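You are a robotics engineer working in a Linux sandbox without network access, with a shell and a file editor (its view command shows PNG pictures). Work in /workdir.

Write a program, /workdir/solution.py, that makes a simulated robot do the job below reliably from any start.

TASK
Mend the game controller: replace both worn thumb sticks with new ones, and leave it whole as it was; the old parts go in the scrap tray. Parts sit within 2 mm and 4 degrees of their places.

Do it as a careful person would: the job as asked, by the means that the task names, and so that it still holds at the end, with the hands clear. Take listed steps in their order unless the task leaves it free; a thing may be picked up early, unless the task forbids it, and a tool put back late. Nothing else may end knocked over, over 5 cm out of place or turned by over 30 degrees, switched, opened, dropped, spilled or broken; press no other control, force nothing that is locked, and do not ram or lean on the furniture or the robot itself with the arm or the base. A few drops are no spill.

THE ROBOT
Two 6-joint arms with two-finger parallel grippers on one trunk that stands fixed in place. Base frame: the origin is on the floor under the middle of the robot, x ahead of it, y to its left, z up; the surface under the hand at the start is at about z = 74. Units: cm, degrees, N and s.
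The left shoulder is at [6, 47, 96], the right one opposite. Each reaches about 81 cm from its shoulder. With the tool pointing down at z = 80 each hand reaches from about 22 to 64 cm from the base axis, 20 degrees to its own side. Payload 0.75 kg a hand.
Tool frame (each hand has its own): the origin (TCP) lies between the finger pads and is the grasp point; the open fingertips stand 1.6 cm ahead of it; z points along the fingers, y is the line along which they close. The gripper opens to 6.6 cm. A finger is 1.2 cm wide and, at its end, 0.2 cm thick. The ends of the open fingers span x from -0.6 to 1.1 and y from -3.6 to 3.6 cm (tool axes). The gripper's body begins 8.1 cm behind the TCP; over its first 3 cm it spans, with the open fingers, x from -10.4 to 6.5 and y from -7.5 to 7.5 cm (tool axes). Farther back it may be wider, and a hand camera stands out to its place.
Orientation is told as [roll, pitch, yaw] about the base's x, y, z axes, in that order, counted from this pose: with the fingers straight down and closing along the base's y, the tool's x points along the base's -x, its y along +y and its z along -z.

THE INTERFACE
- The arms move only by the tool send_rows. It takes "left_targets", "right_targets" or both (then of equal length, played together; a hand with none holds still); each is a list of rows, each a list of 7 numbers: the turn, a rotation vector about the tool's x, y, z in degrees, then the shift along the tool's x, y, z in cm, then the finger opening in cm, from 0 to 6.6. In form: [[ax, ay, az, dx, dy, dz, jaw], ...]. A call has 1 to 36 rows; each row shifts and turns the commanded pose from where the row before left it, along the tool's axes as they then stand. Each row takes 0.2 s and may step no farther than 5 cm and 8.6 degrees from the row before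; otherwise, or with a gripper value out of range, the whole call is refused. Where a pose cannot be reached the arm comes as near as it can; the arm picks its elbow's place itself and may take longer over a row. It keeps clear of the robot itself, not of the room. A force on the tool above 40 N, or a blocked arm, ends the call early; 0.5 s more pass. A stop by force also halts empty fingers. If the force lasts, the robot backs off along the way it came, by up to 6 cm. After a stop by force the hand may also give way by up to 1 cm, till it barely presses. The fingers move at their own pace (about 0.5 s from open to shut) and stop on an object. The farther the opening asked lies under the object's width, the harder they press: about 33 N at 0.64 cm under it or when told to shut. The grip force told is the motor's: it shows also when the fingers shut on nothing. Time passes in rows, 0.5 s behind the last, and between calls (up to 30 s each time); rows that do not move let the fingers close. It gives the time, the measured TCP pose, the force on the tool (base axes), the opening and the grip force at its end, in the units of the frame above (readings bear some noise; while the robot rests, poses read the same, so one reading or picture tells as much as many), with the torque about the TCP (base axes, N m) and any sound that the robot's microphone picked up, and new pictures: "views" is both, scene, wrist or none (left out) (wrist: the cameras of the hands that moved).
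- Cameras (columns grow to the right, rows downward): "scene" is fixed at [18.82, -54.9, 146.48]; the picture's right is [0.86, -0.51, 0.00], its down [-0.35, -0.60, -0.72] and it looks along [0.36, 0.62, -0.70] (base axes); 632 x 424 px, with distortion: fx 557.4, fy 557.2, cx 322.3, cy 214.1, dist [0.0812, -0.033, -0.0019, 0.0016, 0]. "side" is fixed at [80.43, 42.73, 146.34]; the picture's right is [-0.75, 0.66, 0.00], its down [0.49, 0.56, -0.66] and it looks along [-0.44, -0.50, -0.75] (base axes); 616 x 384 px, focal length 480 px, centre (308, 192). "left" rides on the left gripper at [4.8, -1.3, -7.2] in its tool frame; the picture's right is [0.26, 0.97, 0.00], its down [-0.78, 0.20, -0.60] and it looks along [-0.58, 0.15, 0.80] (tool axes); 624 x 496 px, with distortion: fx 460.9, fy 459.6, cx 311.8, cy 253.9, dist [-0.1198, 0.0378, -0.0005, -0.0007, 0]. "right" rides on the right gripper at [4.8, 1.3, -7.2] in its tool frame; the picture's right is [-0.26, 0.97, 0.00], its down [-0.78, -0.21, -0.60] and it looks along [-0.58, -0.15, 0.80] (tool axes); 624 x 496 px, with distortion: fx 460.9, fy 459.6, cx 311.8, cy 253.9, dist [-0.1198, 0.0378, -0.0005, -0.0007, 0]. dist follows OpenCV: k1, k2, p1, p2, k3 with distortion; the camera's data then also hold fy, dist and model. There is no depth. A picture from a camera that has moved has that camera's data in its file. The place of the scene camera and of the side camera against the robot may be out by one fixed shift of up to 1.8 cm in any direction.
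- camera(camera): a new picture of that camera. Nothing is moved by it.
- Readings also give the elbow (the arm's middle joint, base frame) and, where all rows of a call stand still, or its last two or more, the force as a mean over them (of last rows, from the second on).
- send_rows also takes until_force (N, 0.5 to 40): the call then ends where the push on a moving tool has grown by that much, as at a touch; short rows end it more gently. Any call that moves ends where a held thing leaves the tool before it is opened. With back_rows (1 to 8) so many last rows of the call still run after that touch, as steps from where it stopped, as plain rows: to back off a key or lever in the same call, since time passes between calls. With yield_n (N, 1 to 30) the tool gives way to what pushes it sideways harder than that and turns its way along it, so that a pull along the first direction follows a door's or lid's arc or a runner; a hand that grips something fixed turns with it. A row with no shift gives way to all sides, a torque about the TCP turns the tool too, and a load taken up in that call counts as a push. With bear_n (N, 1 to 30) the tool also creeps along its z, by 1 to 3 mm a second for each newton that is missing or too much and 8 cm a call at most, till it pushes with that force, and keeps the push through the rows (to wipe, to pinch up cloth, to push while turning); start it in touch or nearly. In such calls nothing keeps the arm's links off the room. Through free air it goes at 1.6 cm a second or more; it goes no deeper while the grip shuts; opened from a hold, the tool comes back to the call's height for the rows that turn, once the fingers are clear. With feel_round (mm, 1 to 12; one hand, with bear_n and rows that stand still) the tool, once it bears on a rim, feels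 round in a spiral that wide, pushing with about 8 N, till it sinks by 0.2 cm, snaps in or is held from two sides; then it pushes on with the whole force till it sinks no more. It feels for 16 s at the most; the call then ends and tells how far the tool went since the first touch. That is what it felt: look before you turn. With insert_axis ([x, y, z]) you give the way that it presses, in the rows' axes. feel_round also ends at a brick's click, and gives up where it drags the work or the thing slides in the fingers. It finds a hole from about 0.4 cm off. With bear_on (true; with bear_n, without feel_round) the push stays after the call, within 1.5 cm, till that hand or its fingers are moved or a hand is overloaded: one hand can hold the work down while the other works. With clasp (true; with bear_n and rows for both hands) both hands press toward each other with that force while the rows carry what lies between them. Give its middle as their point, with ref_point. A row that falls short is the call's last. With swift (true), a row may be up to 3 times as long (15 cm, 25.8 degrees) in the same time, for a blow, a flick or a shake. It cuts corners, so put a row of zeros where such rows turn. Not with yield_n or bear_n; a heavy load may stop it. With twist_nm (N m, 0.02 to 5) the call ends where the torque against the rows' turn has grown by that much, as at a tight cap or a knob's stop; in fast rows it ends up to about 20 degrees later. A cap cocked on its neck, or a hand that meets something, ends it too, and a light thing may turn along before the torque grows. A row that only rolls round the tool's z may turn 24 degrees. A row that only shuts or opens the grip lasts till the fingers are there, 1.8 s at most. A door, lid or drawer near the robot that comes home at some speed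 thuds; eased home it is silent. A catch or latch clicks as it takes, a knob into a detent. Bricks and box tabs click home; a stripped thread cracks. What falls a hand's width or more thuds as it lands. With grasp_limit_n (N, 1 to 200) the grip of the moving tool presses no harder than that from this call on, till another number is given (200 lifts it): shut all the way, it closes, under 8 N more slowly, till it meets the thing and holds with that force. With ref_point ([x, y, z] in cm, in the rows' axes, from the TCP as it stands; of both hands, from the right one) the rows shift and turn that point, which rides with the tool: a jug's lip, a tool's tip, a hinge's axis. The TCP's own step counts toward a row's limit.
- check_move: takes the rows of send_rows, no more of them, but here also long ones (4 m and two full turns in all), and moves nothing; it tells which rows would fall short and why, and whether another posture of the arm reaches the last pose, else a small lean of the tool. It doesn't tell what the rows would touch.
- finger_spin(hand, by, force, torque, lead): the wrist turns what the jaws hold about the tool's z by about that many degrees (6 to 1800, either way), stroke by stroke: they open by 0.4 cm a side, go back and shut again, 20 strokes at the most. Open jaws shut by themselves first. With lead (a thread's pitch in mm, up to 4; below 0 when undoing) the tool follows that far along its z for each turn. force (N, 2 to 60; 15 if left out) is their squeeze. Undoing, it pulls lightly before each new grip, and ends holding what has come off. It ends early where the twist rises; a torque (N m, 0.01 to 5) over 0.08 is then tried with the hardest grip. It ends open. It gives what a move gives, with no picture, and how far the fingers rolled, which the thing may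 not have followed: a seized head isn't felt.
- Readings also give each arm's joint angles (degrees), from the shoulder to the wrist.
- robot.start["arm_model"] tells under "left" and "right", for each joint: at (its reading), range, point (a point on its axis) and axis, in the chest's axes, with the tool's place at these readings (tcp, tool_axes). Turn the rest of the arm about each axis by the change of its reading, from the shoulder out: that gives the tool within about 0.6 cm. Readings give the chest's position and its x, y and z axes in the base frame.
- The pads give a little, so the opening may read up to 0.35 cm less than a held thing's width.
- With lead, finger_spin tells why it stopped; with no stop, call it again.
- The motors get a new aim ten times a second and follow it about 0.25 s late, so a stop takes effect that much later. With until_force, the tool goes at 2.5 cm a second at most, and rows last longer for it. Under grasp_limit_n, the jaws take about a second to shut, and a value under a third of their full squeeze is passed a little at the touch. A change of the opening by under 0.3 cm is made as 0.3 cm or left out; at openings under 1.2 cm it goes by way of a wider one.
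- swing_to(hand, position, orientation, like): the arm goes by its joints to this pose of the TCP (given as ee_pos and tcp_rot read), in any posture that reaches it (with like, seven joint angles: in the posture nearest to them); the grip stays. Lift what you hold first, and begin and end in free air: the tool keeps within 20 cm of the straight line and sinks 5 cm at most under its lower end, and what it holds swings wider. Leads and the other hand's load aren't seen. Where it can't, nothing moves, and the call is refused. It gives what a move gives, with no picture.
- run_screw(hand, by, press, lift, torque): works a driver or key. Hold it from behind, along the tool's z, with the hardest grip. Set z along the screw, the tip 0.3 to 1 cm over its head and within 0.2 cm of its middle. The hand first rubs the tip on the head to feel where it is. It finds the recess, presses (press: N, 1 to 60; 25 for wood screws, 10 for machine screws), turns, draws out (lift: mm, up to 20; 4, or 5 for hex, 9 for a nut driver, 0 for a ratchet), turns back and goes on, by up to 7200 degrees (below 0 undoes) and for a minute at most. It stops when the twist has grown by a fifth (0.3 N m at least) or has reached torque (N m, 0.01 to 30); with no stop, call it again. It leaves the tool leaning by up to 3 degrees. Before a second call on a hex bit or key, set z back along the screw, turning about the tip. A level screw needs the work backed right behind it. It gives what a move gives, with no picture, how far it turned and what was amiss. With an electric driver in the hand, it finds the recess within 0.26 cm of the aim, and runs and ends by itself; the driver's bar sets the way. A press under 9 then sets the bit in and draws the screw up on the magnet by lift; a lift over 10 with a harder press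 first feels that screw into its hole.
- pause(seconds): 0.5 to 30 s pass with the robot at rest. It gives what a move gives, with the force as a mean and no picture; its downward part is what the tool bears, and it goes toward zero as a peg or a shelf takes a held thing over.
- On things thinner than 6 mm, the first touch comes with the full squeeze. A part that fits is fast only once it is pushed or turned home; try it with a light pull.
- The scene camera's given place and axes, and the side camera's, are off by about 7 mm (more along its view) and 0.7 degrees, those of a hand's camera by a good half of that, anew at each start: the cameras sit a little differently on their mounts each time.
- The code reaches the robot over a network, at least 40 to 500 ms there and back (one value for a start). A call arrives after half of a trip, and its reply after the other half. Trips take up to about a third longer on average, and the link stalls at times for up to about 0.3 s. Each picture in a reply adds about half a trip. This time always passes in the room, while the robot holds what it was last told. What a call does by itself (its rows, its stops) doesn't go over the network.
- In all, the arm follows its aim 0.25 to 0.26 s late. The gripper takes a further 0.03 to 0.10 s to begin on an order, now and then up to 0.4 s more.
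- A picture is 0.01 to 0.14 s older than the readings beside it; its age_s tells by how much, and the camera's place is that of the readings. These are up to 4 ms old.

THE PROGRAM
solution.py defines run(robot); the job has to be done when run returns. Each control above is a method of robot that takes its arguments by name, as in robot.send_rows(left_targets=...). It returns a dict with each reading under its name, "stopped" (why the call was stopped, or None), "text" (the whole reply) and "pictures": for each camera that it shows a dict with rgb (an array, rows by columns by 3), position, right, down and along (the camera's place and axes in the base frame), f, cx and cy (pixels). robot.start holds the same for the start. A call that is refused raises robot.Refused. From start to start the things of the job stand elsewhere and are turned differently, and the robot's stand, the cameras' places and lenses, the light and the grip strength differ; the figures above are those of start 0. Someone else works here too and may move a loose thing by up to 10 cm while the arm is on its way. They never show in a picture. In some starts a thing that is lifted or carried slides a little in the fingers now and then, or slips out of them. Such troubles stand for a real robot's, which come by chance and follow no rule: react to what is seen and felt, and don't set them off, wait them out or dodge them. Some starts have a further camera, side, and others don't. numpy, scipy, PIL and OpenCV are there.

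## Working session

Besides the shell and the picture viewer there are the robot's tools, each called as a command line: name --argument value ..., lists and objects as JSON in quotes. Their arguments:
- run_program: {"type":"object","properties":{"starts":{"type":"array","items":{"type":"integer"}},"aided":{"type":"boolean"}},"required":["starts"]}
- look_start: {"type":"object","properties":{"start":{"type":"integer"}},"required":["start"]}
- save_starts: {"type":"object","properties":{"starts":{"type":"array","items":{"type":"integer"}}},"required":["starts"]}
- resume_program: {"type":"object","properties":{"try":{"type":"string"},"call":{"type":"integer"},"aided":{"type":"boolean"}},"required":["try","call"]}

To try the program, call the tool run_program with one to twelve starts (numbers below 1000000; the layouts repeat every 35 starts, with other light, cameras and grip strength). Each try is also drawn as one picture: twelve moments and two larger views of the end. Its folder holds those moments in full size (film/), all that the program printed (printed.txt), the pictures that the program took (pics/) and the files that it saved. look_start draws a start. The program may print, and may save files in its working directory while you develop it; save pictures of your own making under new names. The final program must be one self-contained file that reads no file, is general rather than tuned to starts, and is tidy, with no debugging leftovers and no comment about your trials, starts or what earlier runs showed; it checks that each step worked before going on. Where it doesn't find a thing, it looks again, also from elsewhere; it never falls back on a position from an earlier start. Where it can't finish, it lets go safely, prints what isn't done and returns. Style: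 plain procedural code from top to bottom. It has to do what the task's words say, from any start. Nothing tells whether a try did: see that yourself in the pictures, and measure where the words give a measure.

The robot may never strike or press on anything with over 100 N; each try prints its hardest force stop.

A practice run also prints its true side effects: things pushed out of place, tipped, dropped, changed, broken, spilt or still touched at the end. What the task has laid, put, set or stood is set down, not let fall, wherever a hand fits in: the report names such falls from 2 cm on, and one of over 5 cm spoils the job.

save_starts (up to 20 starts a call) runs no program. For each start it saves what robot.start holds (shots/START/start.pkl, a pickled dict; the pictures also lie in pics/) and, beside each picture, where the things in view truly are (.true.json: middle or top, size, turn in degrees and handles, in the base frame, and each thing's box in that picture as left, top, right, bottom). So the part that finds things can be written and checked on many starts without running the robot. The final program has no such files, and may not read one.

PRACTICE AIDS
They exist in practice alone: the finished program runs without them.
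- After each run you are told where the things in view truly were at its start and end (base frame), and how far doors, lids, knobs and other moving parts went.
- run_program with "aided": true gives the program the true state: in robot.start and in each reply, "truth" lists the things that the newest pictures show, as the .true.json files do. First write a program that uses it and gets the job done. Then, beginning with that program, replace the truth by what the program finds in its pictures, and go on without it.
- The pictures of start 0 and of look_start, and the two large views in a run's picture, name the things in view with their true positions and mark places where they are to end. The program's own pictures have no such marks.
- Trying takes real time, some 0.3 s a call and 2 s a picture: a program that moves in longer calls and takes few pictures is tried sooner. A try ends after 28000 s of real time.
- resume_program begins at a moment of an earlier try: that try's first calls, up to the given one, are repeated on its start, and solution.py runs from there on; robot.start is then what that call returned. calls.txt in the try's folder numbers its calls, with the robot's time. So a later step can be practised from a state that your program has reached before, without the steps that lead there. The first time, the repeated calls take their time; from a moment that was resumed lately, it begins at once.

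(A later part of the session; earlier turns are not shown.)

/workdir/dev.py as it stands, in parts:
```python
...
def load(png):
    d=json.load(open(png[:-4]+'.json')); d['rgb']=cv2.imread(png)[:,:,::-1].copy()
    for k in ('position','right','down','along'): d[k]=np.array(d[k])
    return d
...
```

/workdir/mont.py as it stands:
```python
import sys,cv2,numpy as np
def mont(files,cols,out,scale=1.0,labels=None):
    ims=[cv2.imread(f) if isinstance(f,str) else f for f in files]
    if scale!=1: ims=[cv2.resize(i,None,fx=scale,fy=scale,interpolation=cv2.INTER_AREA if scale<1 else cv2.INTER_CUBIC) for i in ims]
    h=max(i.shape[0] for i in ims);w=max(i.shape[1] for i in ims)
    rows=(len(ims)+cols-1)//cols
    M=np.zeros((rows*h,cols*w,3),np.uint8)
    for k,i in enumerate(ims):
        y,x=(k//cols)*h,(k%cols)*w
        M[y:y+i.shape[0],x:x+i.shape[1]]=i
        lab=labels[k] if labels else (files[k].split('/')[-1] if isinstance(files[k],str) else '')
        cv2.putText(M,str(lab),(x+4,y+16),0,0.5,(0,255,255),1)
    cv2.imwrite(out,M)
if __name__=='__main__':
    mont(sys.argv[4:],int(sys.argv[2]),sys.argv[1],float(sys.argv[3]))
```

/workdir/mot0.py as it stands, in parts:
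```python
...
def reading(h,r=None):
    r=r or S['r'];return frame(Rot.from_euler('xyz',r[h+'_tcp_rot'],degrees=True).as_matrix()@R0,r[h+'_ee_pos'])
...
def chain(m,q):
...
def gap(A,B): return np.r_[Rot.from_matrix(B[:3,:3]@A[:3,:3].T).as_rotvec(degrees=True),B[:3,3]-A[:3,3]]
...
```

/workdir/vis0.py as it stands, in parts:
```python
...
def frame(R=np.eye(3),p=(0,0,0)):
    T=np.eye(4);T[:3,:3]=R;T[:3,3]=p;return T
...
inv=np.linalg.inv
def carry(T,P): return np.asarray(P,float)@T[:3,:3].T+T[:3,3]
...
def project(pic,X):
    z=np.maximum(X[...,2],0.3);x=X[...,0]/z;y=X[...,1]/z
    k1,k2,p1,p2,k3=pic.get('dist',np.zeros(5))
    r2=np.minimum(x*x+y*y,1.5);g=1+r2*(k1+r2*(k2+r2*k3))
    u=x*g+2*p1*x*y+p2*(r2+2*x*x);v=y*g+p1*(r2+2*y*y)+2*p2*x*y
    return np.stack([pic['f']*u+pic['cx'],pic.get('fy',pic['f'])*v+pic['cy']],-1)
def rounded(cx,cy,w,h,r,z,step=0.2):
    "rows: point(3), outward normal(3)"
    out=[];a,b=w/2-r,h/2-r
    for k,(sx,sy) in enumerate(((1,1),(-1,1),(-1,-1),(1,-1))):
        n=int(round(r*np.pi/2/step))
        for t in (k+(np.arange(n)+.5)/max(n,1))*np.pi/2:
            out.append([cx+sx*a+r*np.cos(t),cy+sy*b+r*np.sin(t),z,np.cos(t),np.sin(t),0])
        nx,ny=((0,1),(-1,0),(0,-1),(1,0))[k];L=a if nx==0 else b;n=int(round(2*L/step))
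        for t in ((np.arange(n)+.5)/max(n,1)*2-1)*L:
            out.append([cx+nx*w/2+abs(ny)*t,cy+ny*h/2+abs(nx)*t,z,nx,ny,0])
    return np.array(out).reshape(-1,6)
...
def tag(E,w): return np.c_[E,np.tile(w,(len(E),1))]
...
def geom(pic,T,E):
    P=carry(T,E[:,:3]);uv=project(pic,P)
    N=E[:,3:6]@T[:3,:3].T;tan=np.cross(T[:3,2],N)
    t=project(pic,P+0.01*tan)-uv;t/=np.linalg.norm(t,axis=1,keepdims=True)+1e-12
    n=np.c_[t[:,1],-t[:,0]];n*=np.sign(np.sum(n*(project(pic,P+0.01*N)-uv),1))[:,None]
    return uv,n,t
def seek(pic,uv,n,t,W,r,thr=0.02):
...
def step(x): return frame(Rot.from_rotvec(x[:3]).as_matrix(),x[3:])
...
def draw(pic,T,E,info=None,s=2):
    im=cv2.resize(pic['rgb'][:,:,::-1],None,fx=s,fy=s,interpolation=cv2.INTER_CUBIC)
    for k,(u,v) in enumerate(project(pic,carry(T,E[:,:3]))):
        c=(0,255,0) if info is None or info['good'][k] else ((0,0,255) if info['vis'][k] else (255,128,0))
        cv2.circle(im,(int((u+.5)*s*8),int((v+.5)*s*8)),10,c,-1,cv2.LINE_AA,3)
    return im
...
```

```bash
cd /workdir; cat > t3.py <<'E'
import sys,glob
exec(open('vis0.py').read());exec(open('mot0.py').read())
np.set_printoptions(suppress=True,linewidth=200,precision=2)
d=sorted(glob.glob('runs/*'))[-1]
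M,L=pickle.load(open(d+'/log.pkl','rb'))
A0=reading('left',L[0]['r'])
for l in L:
    r=l['r'];F,J=chain(M['left'],r['left_joint angles'])
    print(l['note'].ljust(9),'moved',np.linalg.solve(J,gap(A0,reading('left',r))),'lag',np.linalg.solve(J,gap(reading('left',r),l['aim'])),r['left_contact_force'])
E
python3 t3.py; head -6 $(ls -d runs/* | tail -1)/printed.txt
```

```text
          moved [-0. -0.  0.  0. -0. -0.] lag [ 0.22 -0.02 -0.11  0.16 -0.29  0.17] [-7.5, 8.4, 0.4]
j0 0.3    moved [ 0.24  0.08 -0.18 -0.01 -0.01  0.24] lag [ 0.28 -0.09  0.05  0.17 -0.28 -0.07] [-3.8, 4.6, -0.3]
j0 0.6    moved [ 0.57  0.06 -0.14 -0.02 -0.13  0.17] lag [ 0.25 -0.06 -0.01  0.18 -0.15 -0.  ] [-1.4, 1.6, 0.5]
j0 0.9    moved [ 0.88  0.06 -0.13 -0.03 -0.13  0.18] lag [ 0.23 -0.04 -0.05  0.18 -0.14 -0.02] [-5.3, 5.3, -0.4]
j0 1.2    moved [ 1.2   0.09 -0.23 -0.03 -0.06  0.21] lag [ 0.21 -0.04 -0.01  0.18 -0.18 -0.04] [-4.6, 6.9, 0.3]
j0 1.5    moved [ 1.54  0.15 -0.31 -0.03 -0.03  0.25] lag [ 0.17 -0.06  0.02  0.18 -0.18 -0.08] [-4.6, 6.6, 0.0]
j0 1.2    moved [ 1.55  0.16 -0.34 -0.03 -0.02  0.16] lag [-0.14 -0.1   0.08  0.18 -0.21  0.01] [-2.1, 1.3, 1.4]
j0 0.9    moved [ 1.53  0.17 -0.37 -0.03  0.01  0.23] lag [-0.42 -0.12  0.14  0.18 -0.25 -0.07] [-7.0, 8.0, 0.2]
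j0 0.6    moved [ 1.13  0.07 -0.17 -0.04 -0.2   0.14] lag [-0.32 -0.05 -0.01  0.19 -0.06  0.03] [-3.8, 3.7, -0.2]
j0 0.3    moved [ 0.87  0.16 -0.41 -0.04 -0.04  0.18] lag [-0.35 -0.15  0.27  0.19 -0.23 -0.01] [-4.4, 5.0, 0.3]
j0 0      moved [ 0.41  0.2  -0.61 -0.01  0.31  0.22] lag [-0.2  -0.21  0.48  0.17 -0.6  -0.04] [-4.1, 4.6, 0.7]
j0 -0.3   moved [ 0.27  0.32 -0.8  -0.02  0.28  0.27] lag [-0.35 -0.34  0.68  0.18 -0.57 -0.1 ] [-4.0, 3.4, 0.8]
j0 -0.6   moved [-0.01  0.24 -0.65  0.07  0.09  0.18] lag [-0.38 -0.25  0.53  0.09 -0.39  0.  ] [0.3, -1.1, 0.5]
j0 -0.9   moved [-0.37  0.25 -0.68  0.08  0.22  0.21] lag [-0.31 -0.26  0.55  0.08 -0.51 -0.03] [-3.3, 2.4, 0.7]
j0 -1.2   moved [-0.71  0.33 -0.78  0.06  0.04  0.18] lag [-0.27 -0.32  0.62  0.1  -0.31  0.  ] [1.3, -1.4, 0.7]
j0 -1.5   moved [-1.1   0.36 -0.82  0.18  0.24  0.15] lag [-0.17 -0.32  0.62 -0.03 -0.49  0.04] [-3.1, 3.1, 1.3]
j0 0      moved [ 0.03  0.26 -0.44  0.    0.18  0.13] lag [ 0.18 -0.27  0.32  0.16 -0.47  0.04] [-1.8, 2.7, 0.7]
j1 0.3    moved [ 0.08  0.39 -0.55 -0.01  0.06  0.18] lag [ 0.14 -0.1   0.43  0.17 -0.35 -0.01] [-3.2, 3.8, 1.1]
j1 0.6    moved [ 0.05  0.41 -0.5   0.07 -0.22  0.13] lag [ 0.17  0.18  0.38  0.09 -0.07  0.04] [-0.8, 1.7, 2.6]
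j1 0.9    moved [ 0.08  0.9  -0.51 -0.05  0.03  0.2 ] lag [ 0.13  0.    0.37  0.21 -0.3  -0.03] [-3.7, 5.9, 0.7]
j1 1.2    moved [ 0.06  1.15 -0.5   0.18 -0.06  0.21] lag [ 0.15  0.07  0.32 -0.02 -0.2  -0.04] [-2.8, 3.5, 0.7]
j1 1.5    moved [ 0.07  1.76 -0.65  0.09  0.39  0.25] lag [ 0.14 -0.2   0.4   0.08 -0.62 -0.09] [-8.3, 8.1, -0.5]
j1 1.2    moved [ 0.08  1.8  -0.76  0.05  0.16  0.17] lag [ 0.13 -0.56  0.53  0.12 -0.4  -0.01] [0.6, -0.8, 0.1]
j1 0.9    moved [ 0.09  1.73 -0.64  0.06  0.21  0.18] lag [ 0.13 -0.81  0.45  0.1  -0.46 -0.01] [-2.1, 2.5, -1.2]
j1 0.6    moved [ 0.06  1.79 -0.8   0.09  0.51  0.14] lag [ 0.15 -1.18  0.63  0.08 -0.78  0.03] [-1.7, 0.4, -1.8]
j1 0.3    moved [ 0.07  1.74 -0.76  0.16  0.21  0.22] lag [ 0.15 -1.44  0.62  0.01 -0.49 -0.06] [5.3, -5.2, -1.9]
j1 0      moved [ 0.07  1.72 -0.74 -0.02  0.43  0.28] lag [ 0.15 -1.74  0.63  0.18 -0.72 -0.11] [2.4, -1.8, -2.8]
j1 -0.3   moved [ 0.08  1.3  -0.71 -0.01  0.12  0.29] lag [ 0.13 -1.63  0.62  0.17 -0.41 -0.12] [4.2, -5.7, -3.0]
j1 -0.6   moved [ 0.09  0.67 -0.39 -0.02 -0.48  0.3 ] lag [ 0.12 -1.29  0.3   0.18  0.17 -0.13] [7.1, -7.6, -2.2]
j1 -0.9   moved [ 0.13  0.65 -0.37 -0.07 -0.07  0.35] lag [ 0.09 -1.58  0.28  0.23 -0.24 -0.18] [2.5, -2.1, -2.8]
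j1 -1.2   moved [ 0.13  0.38 -0.44 -0.1   0.08  0.36] lag [ 0.09 -1.59  0.34  0.25 -0.38 -0.18] [2.4, -3.4, -2.4]
j1 -1.5   moved [ 0.12  0.32 -0.51 -0.09  0.3   0.34] lag [ 0.1  -1.84  0.4   0.24 -0.6  -0.17] [0.1, -0.5, -4.4]
j1 0      moved [ 0.11  0.24 -0.44 -0.01  0.11  0.31] lag [ 0.11 -0.25  0.33  0.17 -0.4  -0.14] [0.5, 1.2, 1.1]
j2 0.3    moved [ 0.13  0.21 -0.25 -0.04 -0.26  0.34] lag [ 0.09 -0.22  0.43  0.19 -0.03 -0.16] [4.1, -4.4, 0.8]
j2 0.6    moved [ 0.15  0.32 -0.33  0.13  0.2   0.31] lag [ 0.07 -0.33  0.81  0.03 -0.49 -0.14] [-0.5, 0.6, 0.8]
j2 0.9    moved [ 0.14  0.23  0.53  0.17 -0.28  0.29] lag [ 0.08 -0.23  0.24 -0.01 -0.01 -0.12] [3.9, -4.5, 0.9]
j2 1.2    moved [ 0.12  0.31  0.41 -0.01 -0.01  0.32] lag [ 0.1  -0.31  0.65  0.17 -0.27 -0.15] [2.3, -3.4, 1.2]
j2 1.5    moved [ 0.13  0.3   0.97  0.03 -0.27  0.32] lag [ 0.09 -0.28  0.36  0.14 -0.01 -0.16] [5.2, -4.9, 0.0]
j2 1.2    moved [0.09 0.3  0.95 0.08 0.15 0.28] lag [ 0.12 -0.28  0.09  0.09 -0.43 -0.11] [-4.6, 6.2, -0.6]
j2 0.9    moved [0.12 0.31 0.82 0.06 0.08 0.31] lag [ 0.1  -0.3  -0.06  0.11 -0.37 -0.14] [-3.2, 4.5, -0.1]
j2 0.6    moved [0.1  0.34 0.04 0.02 0.53 0.3 ] lag [ 0.12 -0.35  0.44  0.15 -0.82 -0.13] [-5.8, 6.9, 0.1]
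j2 0.3    moved [ 0.11  0.33  0.01 -0.01  0.36  0.21] lag [ 0.11 -0.34  0.17  0.17 -0.65 -0.04] [-5.5, 6.2, -0.1]
j2 0      moved [ 0.14  0.36 -0.66 -0.06  0.61  0.26] lag [ 0.07 -0.37  0.54  0.22 -0.9  -0.09] [-6.8, 6.7, -1.0]
j2 -0.3   moved [ 0.15  0.3  -0.64 -0.09  0.45  0.27] lag [ 0.07 -0.31  0.22  0.25 -0.74 -0.1 ] [-7.2, 7.2, -0.6]
j2 -0.6   moved [ 0.16  0.3  -0.82  0.08  0.31  0.34] lag [ 0.05 -0.31  0.1   0.08 -0.6  -0.17] [-4.2, 4.7, -1.0]
j2 -0.9   moved [ 0.16  0.35 -1.49 -0.01  0.24  0.36] lag [ 0.05 -0.33  0.44  0.16 -0.52 -0.19] [-0.6, 1.1, -0.4]
j2 -1.2   moved [ 0.13  0.42 -2.16  0.08  0.72  0.31] lag [ 0.08 -0.39  0.77  0.07 -0.99 -0.13] [-6.4, 7.5, 0.4]
j2 -1.5   moved [ 0.14  0.41 -2.1   0.02  0.18  0.23] lag [ 0.08 -0.35  0.4   0.13 -0.46 -0.06] [-1.9, 1.6, -0.3]
j2 0      moved [ 0.2   0.45 -1.54 -0.09  0.4   0.32] lag [ 0.02 -0.46  1.42  0.24 -0.69 -0.15] [2.5, -2.8, 2.1]
j3 0.3    moved [ 0.2   0.42 -1.46 -0.09  0.34  0.32] lag [ 0.01 -0.43  1.34  0.69 -0.63 -0.14] [2.7, -2.5, 1.9]
j3 0.6    moved [ 0.17  0.45 -1.36  0.67  0.43  0.3 ] lag [ 0.05 -0.46  1.25  0.38 -0.73 -0.11] [0.8, -1.4, 1.1]
j3 0.9    moved [ 0.2   0.42 -0.94  1.1   0.08  0.41] lag [ 0.02 -0.43  0.85  0.41 -0.41 -0.23] [3.7, -4.7, 1.3]
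j3 1.2    moved [ 0.18  0.39 -0.84  1.71 -0.07  0.31] lag [ 0.04 -0.41  0.76  0.24 -0.27 -0.13] [2.3, -2.3, 1.5]
j3 1.5    moved [ 0.2   0.42 -0.89  2.14 -0.01  0.42] lag [ 0.02 -0.44  0.84  0.27 -0.36 -0.24] [3.0, -2.6, 1.1]
j3 1.2    moved [ 0.18  0.45 -0.89  1.98  0.39  0.35] lag [ 0.03 -0.46  0.82 -0.03 -0.74 -0.17] [-2.6, 3.8, 0.2]
j3 0.9    moved [ 0.18  0.38 -0.77  1.56  0.29  0.36] lag [ 0.04 -0.4   0.68 -0.06 -0.62 -0.18] [-3.4, 3.3, 0.3]
j3 0.6    moved [ 0.19  0.46 -0.88  1.15  0.38  0.19] lag [ 0.03 -0.47  0.78 -0.09 -0.69 -0.  ] [-2.7, 3.3, 0.3]
j3 0.3    moved [ 0.21  0.46 -0.88  0.41  0.37  0.2 ] lag [ 0.   -0.48  0.76  0.19 -0.66 -0.02] [1.0, 0.0, 0.7]
j3 0      moved [ 0.19  0.41 -0.84  0.09  0.32  0.16] lag [ 0.03 -0.42  0.73  0.07 -0.61  0.01] [-0.2, -0.2, 0.8]
j3 -0.3   moved [ 0.17  0.46 -0.85 -0.32  0.33  0.16] lag [ 0.04 -0.47  0.73  0.03 -0.62  0.01] [1.1, 0.4, 0.7]
j3 -0.6   moved [ 0.2   0.35 -0.66 -0.74  0.2   0.19] lag [ 0.02 -0.36  0.55  0.   -0.49 -0.03] [-2.8, 2.3, 0.6]
j3 -0.9   moved [ 0.18  0.48 -0.9  -1.16  0.35  0.19] lag [ 0.03 -0.49  0.79 -0.03 -0.65 -0.03] [-2.6, 3.0, 1.1]
j3 -1.2   moved [ 0.2   0.45 -0.86 -1.79  0.31  0.17] lag [ 0.01 -0.46  0.77  0.15 -0.62 -0.01] [-3.4, 5.7, 0.7]
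j3 -1.5   moved [ 0.18  0.49 -0.88 -2.1   0.33  0.13] lag [ 0.03 -0.51  0.81  0.01 -0.65  0.02] [-4.2, 4.8, 0.0]
j3 0      moved [ 0.21  0.44 -0.56 -0.15 -0.26  0.25] lag [ 0.01 -0.45  0.44  0.31 -0.03 -0.08] [4.6, -4.5, 0.8]
j4 0.3    moved [ 0.18  0.51 -0.68  0.01  0.28  0.18] lag [ 0.03 -0.52  0.57  0.15 -0.12 -0.01] [2.1, -0.9, -0.4]
j4 0.6    moved [ 0.21  0.42 -0.49  0.04  0.38  0.2 ] lag [ 0.   -0.43  0.38  0.12  0.23 -0.03] [2.5, -3.6, 0.4]
j4 0.9    moved [ 0.2   0.45 -0.55 -0.13  1.53  0.23] lag [ 0.02 -0.46  0.44  0.29 -0.48 -0.06] [-3.5, 4.3, -1.0]
j4 1.2    moved [ 0.22  0.45 -0.54 -0.07  1.91  0.24] lag [-0.   -0.46  0.43  0.24 -0.42 -0.07] [-2.5, 3.5, -1.3]
j4 1.5    moved [ 0.22  0.47 -0.55 -0.01  2.41  0.23] lag [-0.   -0.46  0.46  0.18 -0.48 -0.06] [-3.1, 3.8, -0.8]
j4 1.2    moved [ 0.2   0.49 -0.59 -0.06  2.03  0.23] lag [ 0.01 -0.49  0.49  0.23 -0.54 -0.06] [-1.6, 2.6, -0.2]
j4 0.9    moved [ 0.21  0.48 -0.65 -0.07  1.99  0.23] lag [ 0.01 -0.49  0.54  0.24 -0.95 -0.06] [-4.3, 6.2, -1.5]
j4 0.6    moved [ 0.23  0.5  -0.69  0.01  1.1   0.23] lag [-0.02 -0.51  0.58  0.15 -0.5  -0.06] [0.4, -0.7, 0.6]
j4 0.3    moved [ 0.22  0.48 -0.67 -0.04  0.7   0.23] lag [-0.   -0.5   0.56  0.2  -0.54 -0.06] [-0.3, 0.9, 0.2]
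j4 0      moved [ 0.23  0.46 -0.67 -0.08  0.42  0.25] lag [-0.01 -0.47  0.55  0.23 -0.71 -0.07] [-0.7, 0.9, 0.3]
j4 -0.3   moved [ 0.24  0.5  -0.74 -0.11  0.16  0.27] lag [-0.03 -0.51  0.62  0.27 -0.9  -0.1 ] [-4.8, 6.1, -1.0]
j4 -0.6   moved [ 0.22  0.47 -0.67 -0.05 -0.2   0.23] lag [-0.01 -0.48  0.55  0.2  -1.   -0.06] [-4.2, 4.0, 0.7]
j4 -0.9   moved [ 0.21  0.44 -0.65 -0.01 -0.69  0.21] lag [ 0.   -0.45  0.54  0.16 -0.96 -0.04] [-5.6, 5.4, -0.5]
j4 -1.2   moved [ 0.21  0.54 -0.83 -0.22 -1.39  0.17] lag [ 0.   -0.53  0.73  0.36 -0.73 -0.  ] [-2.3, 1.6, 0.6]
j4 -1.5   moved [ 0.21  0.5  -0.79  0.03 -1.93  0.2 ] lag [ 0.01 -0.49  0.7   0.11 -0.66 -0.03] [-1.9, 2.0, 0.6]
j4 0      moved [ 0.23  0.5  -0.76  0.07 -0.04  0.21] lag [-0.01 -0.51  0.65  0.09 -0.25 -0.03] [-1.7, 1.2, 0.0]
j5 0.3    moved [ 0.23  0.55 -0.85  0.07 -0.    0.41] lag [-0.01 -0.56  0.74  0.09 -0.29  0.21] [1.8, -2.8, 0.3]
j5 0.6    moved [ 0.22  0.53 -0.81  0.07 -0.03  0.41] lag [-0.01 -0.55  0.7   0.08 -0.26  0.67] [2.5, -2.6, 0.9]
j5 0.9    moved [ 0.22  0.54 -0.81  0.07 -0.04  1.21] lag [-0.   -0.56  0.69  0.08 -0.25  0.32] [1.2, -1.3, 0.8]
j5 1.2    moved [ 0.28  0.56 -0.84  0.06  0.58  1.56] lag [-0.06 -0.58  0.73  0.09 -0.88  0.42] [-5.8, 6.0, -0.8]
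j5 1.5    moved [ 0.22  0.49 -0.73  0.05 -0.17  2.  ] lag [ 0.01 -0.5   0.62  0.09 -0.13  0.43] [3.7, -2.8, 0.6]
j5 1.2    moved [ 0.22  0.46 -0.66  0.05 -0.21  2.  ] lag [ 0.01 -0.48  0.55  0.09 -0.09 -0.02] [2.8, -1.9, -0.5]
j5 0.9    moved [ 0.22  0.49 -0.7   0.14  0.3   1.68] lag [ 0.   -0.5   0.59  0.02 -0.6  -0.15] [-5.4, 6.2, -0.9]
j5 0.6    moved [ 0.21  0.51 -0.76  0.16  0.54  1.37] lag [ 0.01 -0.53  0.65 -0.01 -0.83 -0.29] [-6.7, 6.7, -1.4]
j5 0.3    moved [ 0.22  0.51 -0.79  0.08  0.07  1.2 ] lag [-0.   -0.52  0.67  0.07 -0.36 -0.57] [0.7, -1.5, 1.0]
j5 0      moved [ 0.23  0.47 -0.69  0.07 -0.09  0.41] lag [-0.01 -0.48  0.58  0.09 -0.21 -0.23] [2.1, -2.5, 0.4]
j5 -0.3   moved [ 0.22  0.56 -0.83  0.08  0.07  0.2 ] lag [-0.01 -0.57  0.72  0.08 -0.36 -0.48] [1.9, -1.6, -0.3]
j5 -0.6   moved [ 0.22  0.51 -0.75  0.07 -0.07 -0.29] lag [-0.01 -0.52  0.63  0.1  -0.22 -0.44] [2.6, -2.6, 0.9]
j5 -0.9   moved [ 0.22  0.52 -0.74  0.07 -0.09 -0.69] lag [-0.01 -0.52  0.62  0.1  -0.2  -0.49] [1.3, -3.0, 1.0]
j5 -1.2   moved [ 0.22  0.52 -0.74  0.07 -0.09 -0.89] lag [-0.01 -0.52  0.61  0.11 -0.2  -0.74] [1.3, -0.6, -1.1]
j5 -1.5   moved [ 0.22  0.52 -0.74  0.07 -0.08 -1.6 ] lag [-0.02 -0.52  0.61  0.11 -0.19 -0.5 ] [0.7, -0.5, 0.2]
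j5 0      moved [ 0.23  0.5  -0.71  0.07 -0.1  -0.09] lag [-0.02 -0.51  0.59  0.09 -0.19  0.26] [1.1, -1.0, -0.4]
1  left aim [41.8  7.4 86. ] at [41.88, 7.69, 85.93] [0.4, -0.2, 49.0] F [-7.5, 8.4, 0.4] jaw 6.59 0.1 t 3.0  
[41.89, 7.67, 85.94] [0.4, -0.2, 49.0] [-4.7, 5.8, 0.8]
[41.89, 7.66, 85.94] [0.4, -0.2, 49.0] [-4.3, 4.5, 0.4]
[41.9, 7.64, 85.94] [0.4, -0.2, 49.0] [-4.0, 4.8, 0.0]
[ 0.02268545  0.0025368  -0.01727439  0.01153336  0.05301529 -0.00263592]
2 j0 0.3 left aim [41.59  7.21 86.  ] at [41.77, 7.49, 85.94] [0.3, -0.2, 49.0] F [-3.8, 4.6, -0.3] jaw 6.59 0.1 t 8.7  
```

```bash
cd /workdir; python3 - <<'E'
s=open('vis0.py').read()
s=s.replace('''    N=E[:,3:6]@T[:3,:3].T;tan=np.cross(T[:3,2],N)
    t=project(pic,P+0.01*tan)-uv;t/=np.linalg.norm(t,axis=1,keepdims=True)+1e-12
    n=np.c_[t[:,1],-t[:,0]];n*=np.sign(np.sum(n*(project(pic,P+0.01*N)-uv),1))[:,None]
''','''    t=project(pic,P+0.01*E[:,3:6]@T[:3,:3].T)-uv;t/=np.linalg.norm(t,axis=1,keepdims=True)+1e-12
    n=np.c_[-t[:,1],t[:,0]]
''')
s=s.replace("z,np.cos(t),np.sin(t),0]","z,-np.sin(t),np.cos(t),0]").replace("z,nx,ny,0]","z,-ny,nx,0]")
s+='''def line(a,b,n):
    a,b=np.array(a,float),np.array(b,float)
    return np.c_[a+((np.arange(n)+.5)/n)[:,None]*(b-a),np.tile((b-a)/np.linalg.norm(b-a),(n,1))]
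'''
open('vis0.py','w').write(s)
E
cat > t4.py <<'E'
from dev import *
from vis0 import *
from scipy.optimize import least_squares
np.set_printoptions(suppress=True,linewidth=200,precision=3)
P='runs/003_start0/pics/'
Tc=frame(np.array([[0.2556,0.9668,0.0012],[-0.7754,0.2057,-0.597],[-0.5773,0.1519,0.8022]]).T,(4.91,-1.41,-7.24))
u,_,v=np.linalg.svd(Tc[:3,:3]);Tc[:3,:3]=u@v
def fe(jaw,x):
    hw,a,b,t,c,d=x;out=[]
    for s in (1,-1):
        g=jaw/2
        E=np.r_[line((hw-.1,g,0),(-hw+.1,g,0),10),line((-hw-a*.15,g+b*.15,-.15),(-hw-a*3,g+b*3,-3),24),line((hw+c*2,g+t+d*2,-2),(hw+c*.1,g+t+d*.1,-.1),20)]
        E[:,[1,4]]*=s;E[:,3:6]*=s
        out.append(E)
    return tag(np.concatenate(out),DOWN)
if __name__=='__main__':
    pics=[(load(P+f),j) for f,j in (('016_left.png',6.59),('005_left.png',6.59),('019_left.png',2.99),('020_left.png',1.51))]
    x=np.array([0.5,0.2,0,0.15,0.2,0.25, 0,0,0,0.93,-0.66,1.5])
    TT=lambda x:inv(Tc)@step(x[6:])
    for r in (25,15,8,4,3):
        obs=[]
        for p,j in pics:
            E=fe(j,x[:6]);uv,n,t=geom(p,TT(x),E);off,ok=seek(p,uv,n,t,E[:,6:],r,0.06);ok&=(uv[:,0]>3)&(uv[:,0]<620);obs.append((uv+off[:,None]*n,n,ok))
        f=lambda x:np.r_[np.concatenate([np.sum((project(p,carry(TT(x),fe(j,x[:6])[:,:3]))-q)*n,1)[ok] for (p,j),(q,n,ok) in zip(pics,obs)]),x[6:9]/0.01]
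        s=least_squares(f,x,loss='cauchy',f_scale=r/6);x=s.x;print(x,len(s.fun),np.median(abs(s.fun)))
    mont([draw(p,TT(x),fe(j,x[:6]),None,1.5)[:600] for p,j in pics],2,'v/a.png')
E
python3 t4.py
```

```text
[ 1.416  1.098  0.338  1.15   0.137  0.335  0.176 -0.003  0.02   1.174 -0.659 -3.507] 39 1.5531860988047868
[ 2.025  0.605  0.133 -3.903 -2.268  8.517  0.003  0.005 -0.029  1.848 -0.751 -2.864] 24 0.5846853050585343
[ 2.398  0.516  0.231 -5.569 -3.639 12.842  0.005  0.001 -0.005  2.007 -0.669 -2.909] 22 0.730297031029119
[ 2.222  1.112  0.41  -5.177 -3.117 13.012  0.001  0.    -0.005  1.934 -0.651 -3.115] 13 0.19128660479183246
[ 1.847  1.079  0.401 -2.61   1.361 -2.426  0.001  0.    -0.002  1.571 -0.654 -3.094] 17 0.11496499451410735
```

View /workdir/v/a.png

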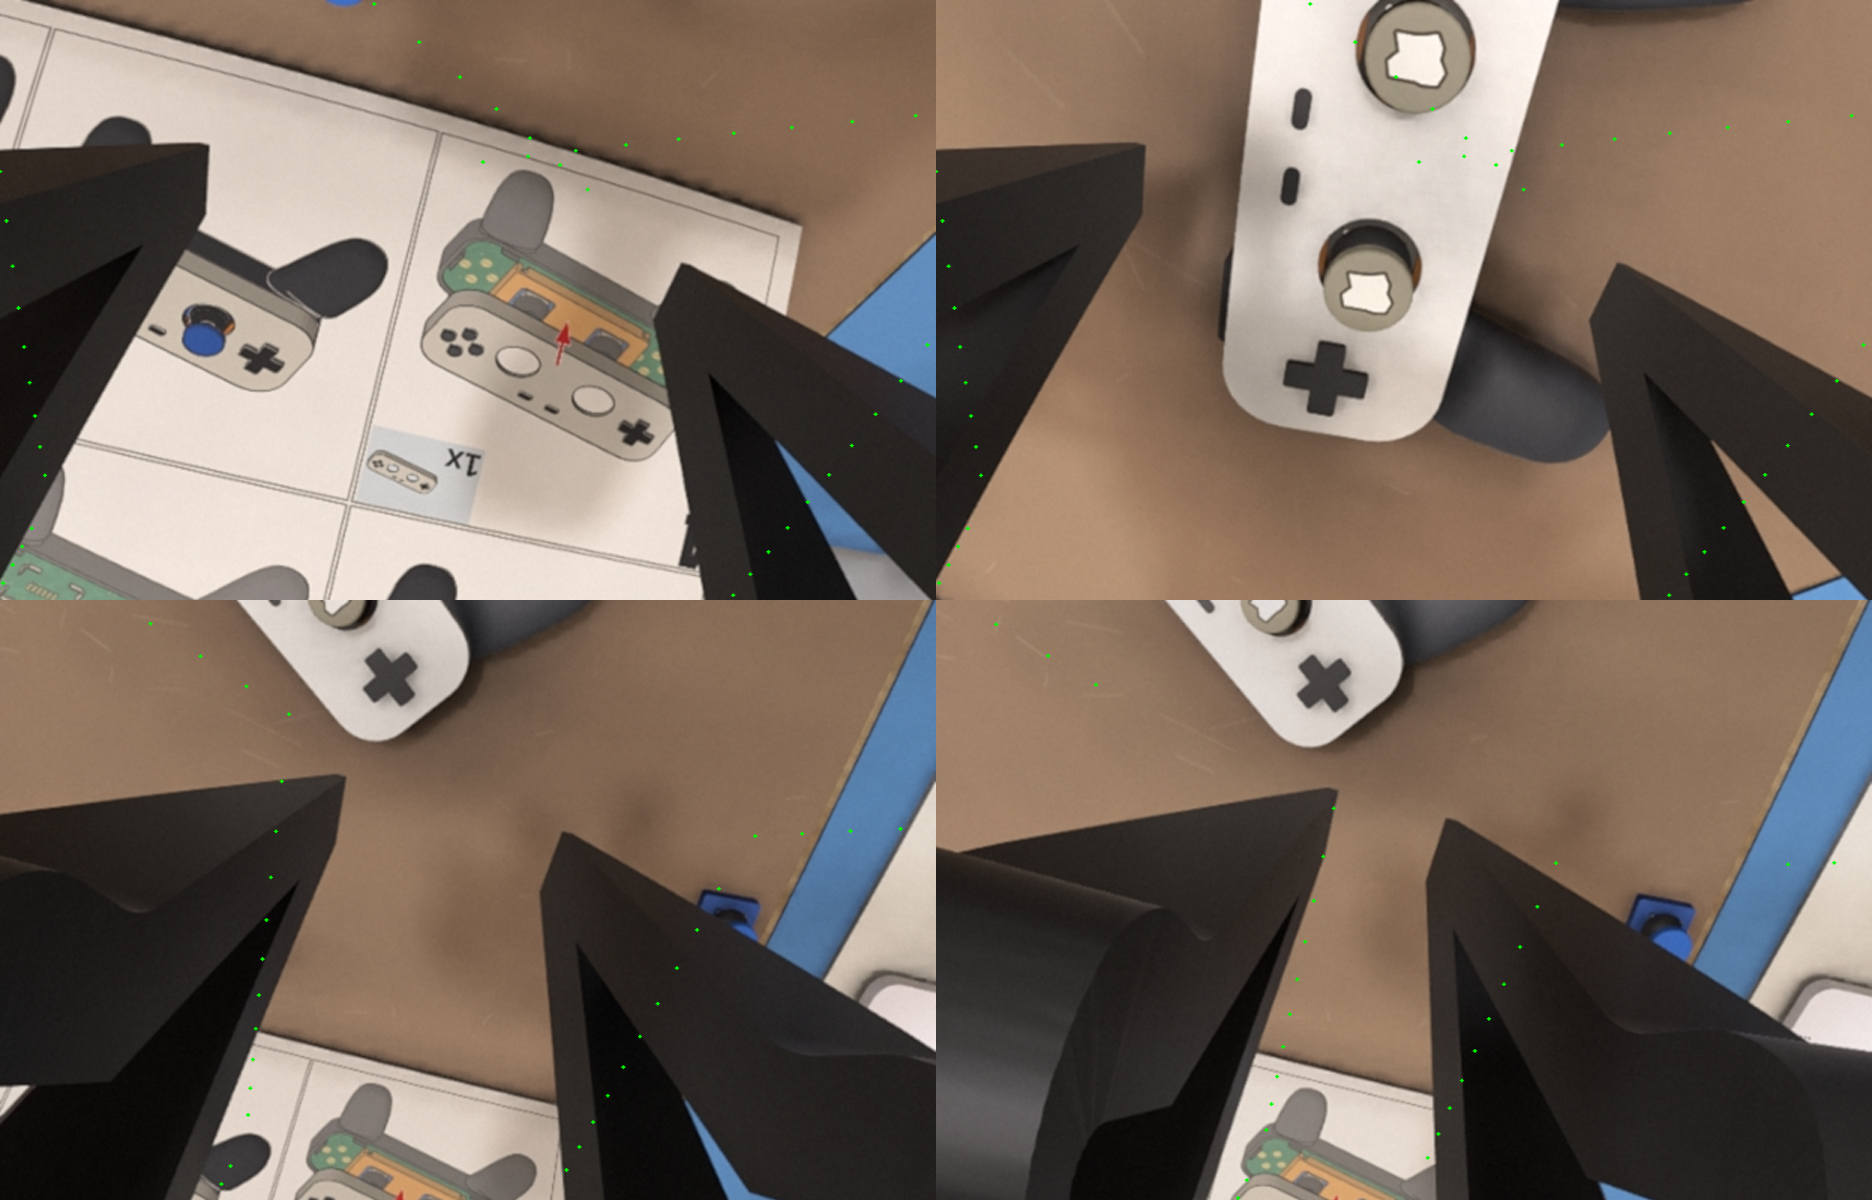

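```bash
cd /workdir; sed -i 's/np.concatenate(out),DOWN/np.concatenate(out),UP/' t4.py; python3 t4.py
```

```text
[ 0.495  0.317  0.079  0.178  0.222  0.351  0.004  0.001  0.004  0.908 -0.653  1.531] 429 0.20990075608249992
[ 0.494  0.342  0.094  0.197  0.209  0.412  0.005  0.     0.003  0.907 -0.654  1.53 ] 428 0.17203233955083452
[ 0.494  0.343  0.094  0.201  0.206  0.424  0.004  0.     0.003  0.907 -0.654  1.53 ] 426 0.15872336616731142
[ 0.494  0.343  0.094  0.203  0.206  0.425  0.004  0.     0.003  0.907 -0.654  1.529] 425 0.15420490902263087
[ 0.493  0.343  0.094  0.204  0.206  0.425  0.004  0.     0.003  0.907 -0.654  1.53 ] 425 0.1563350239698899
```

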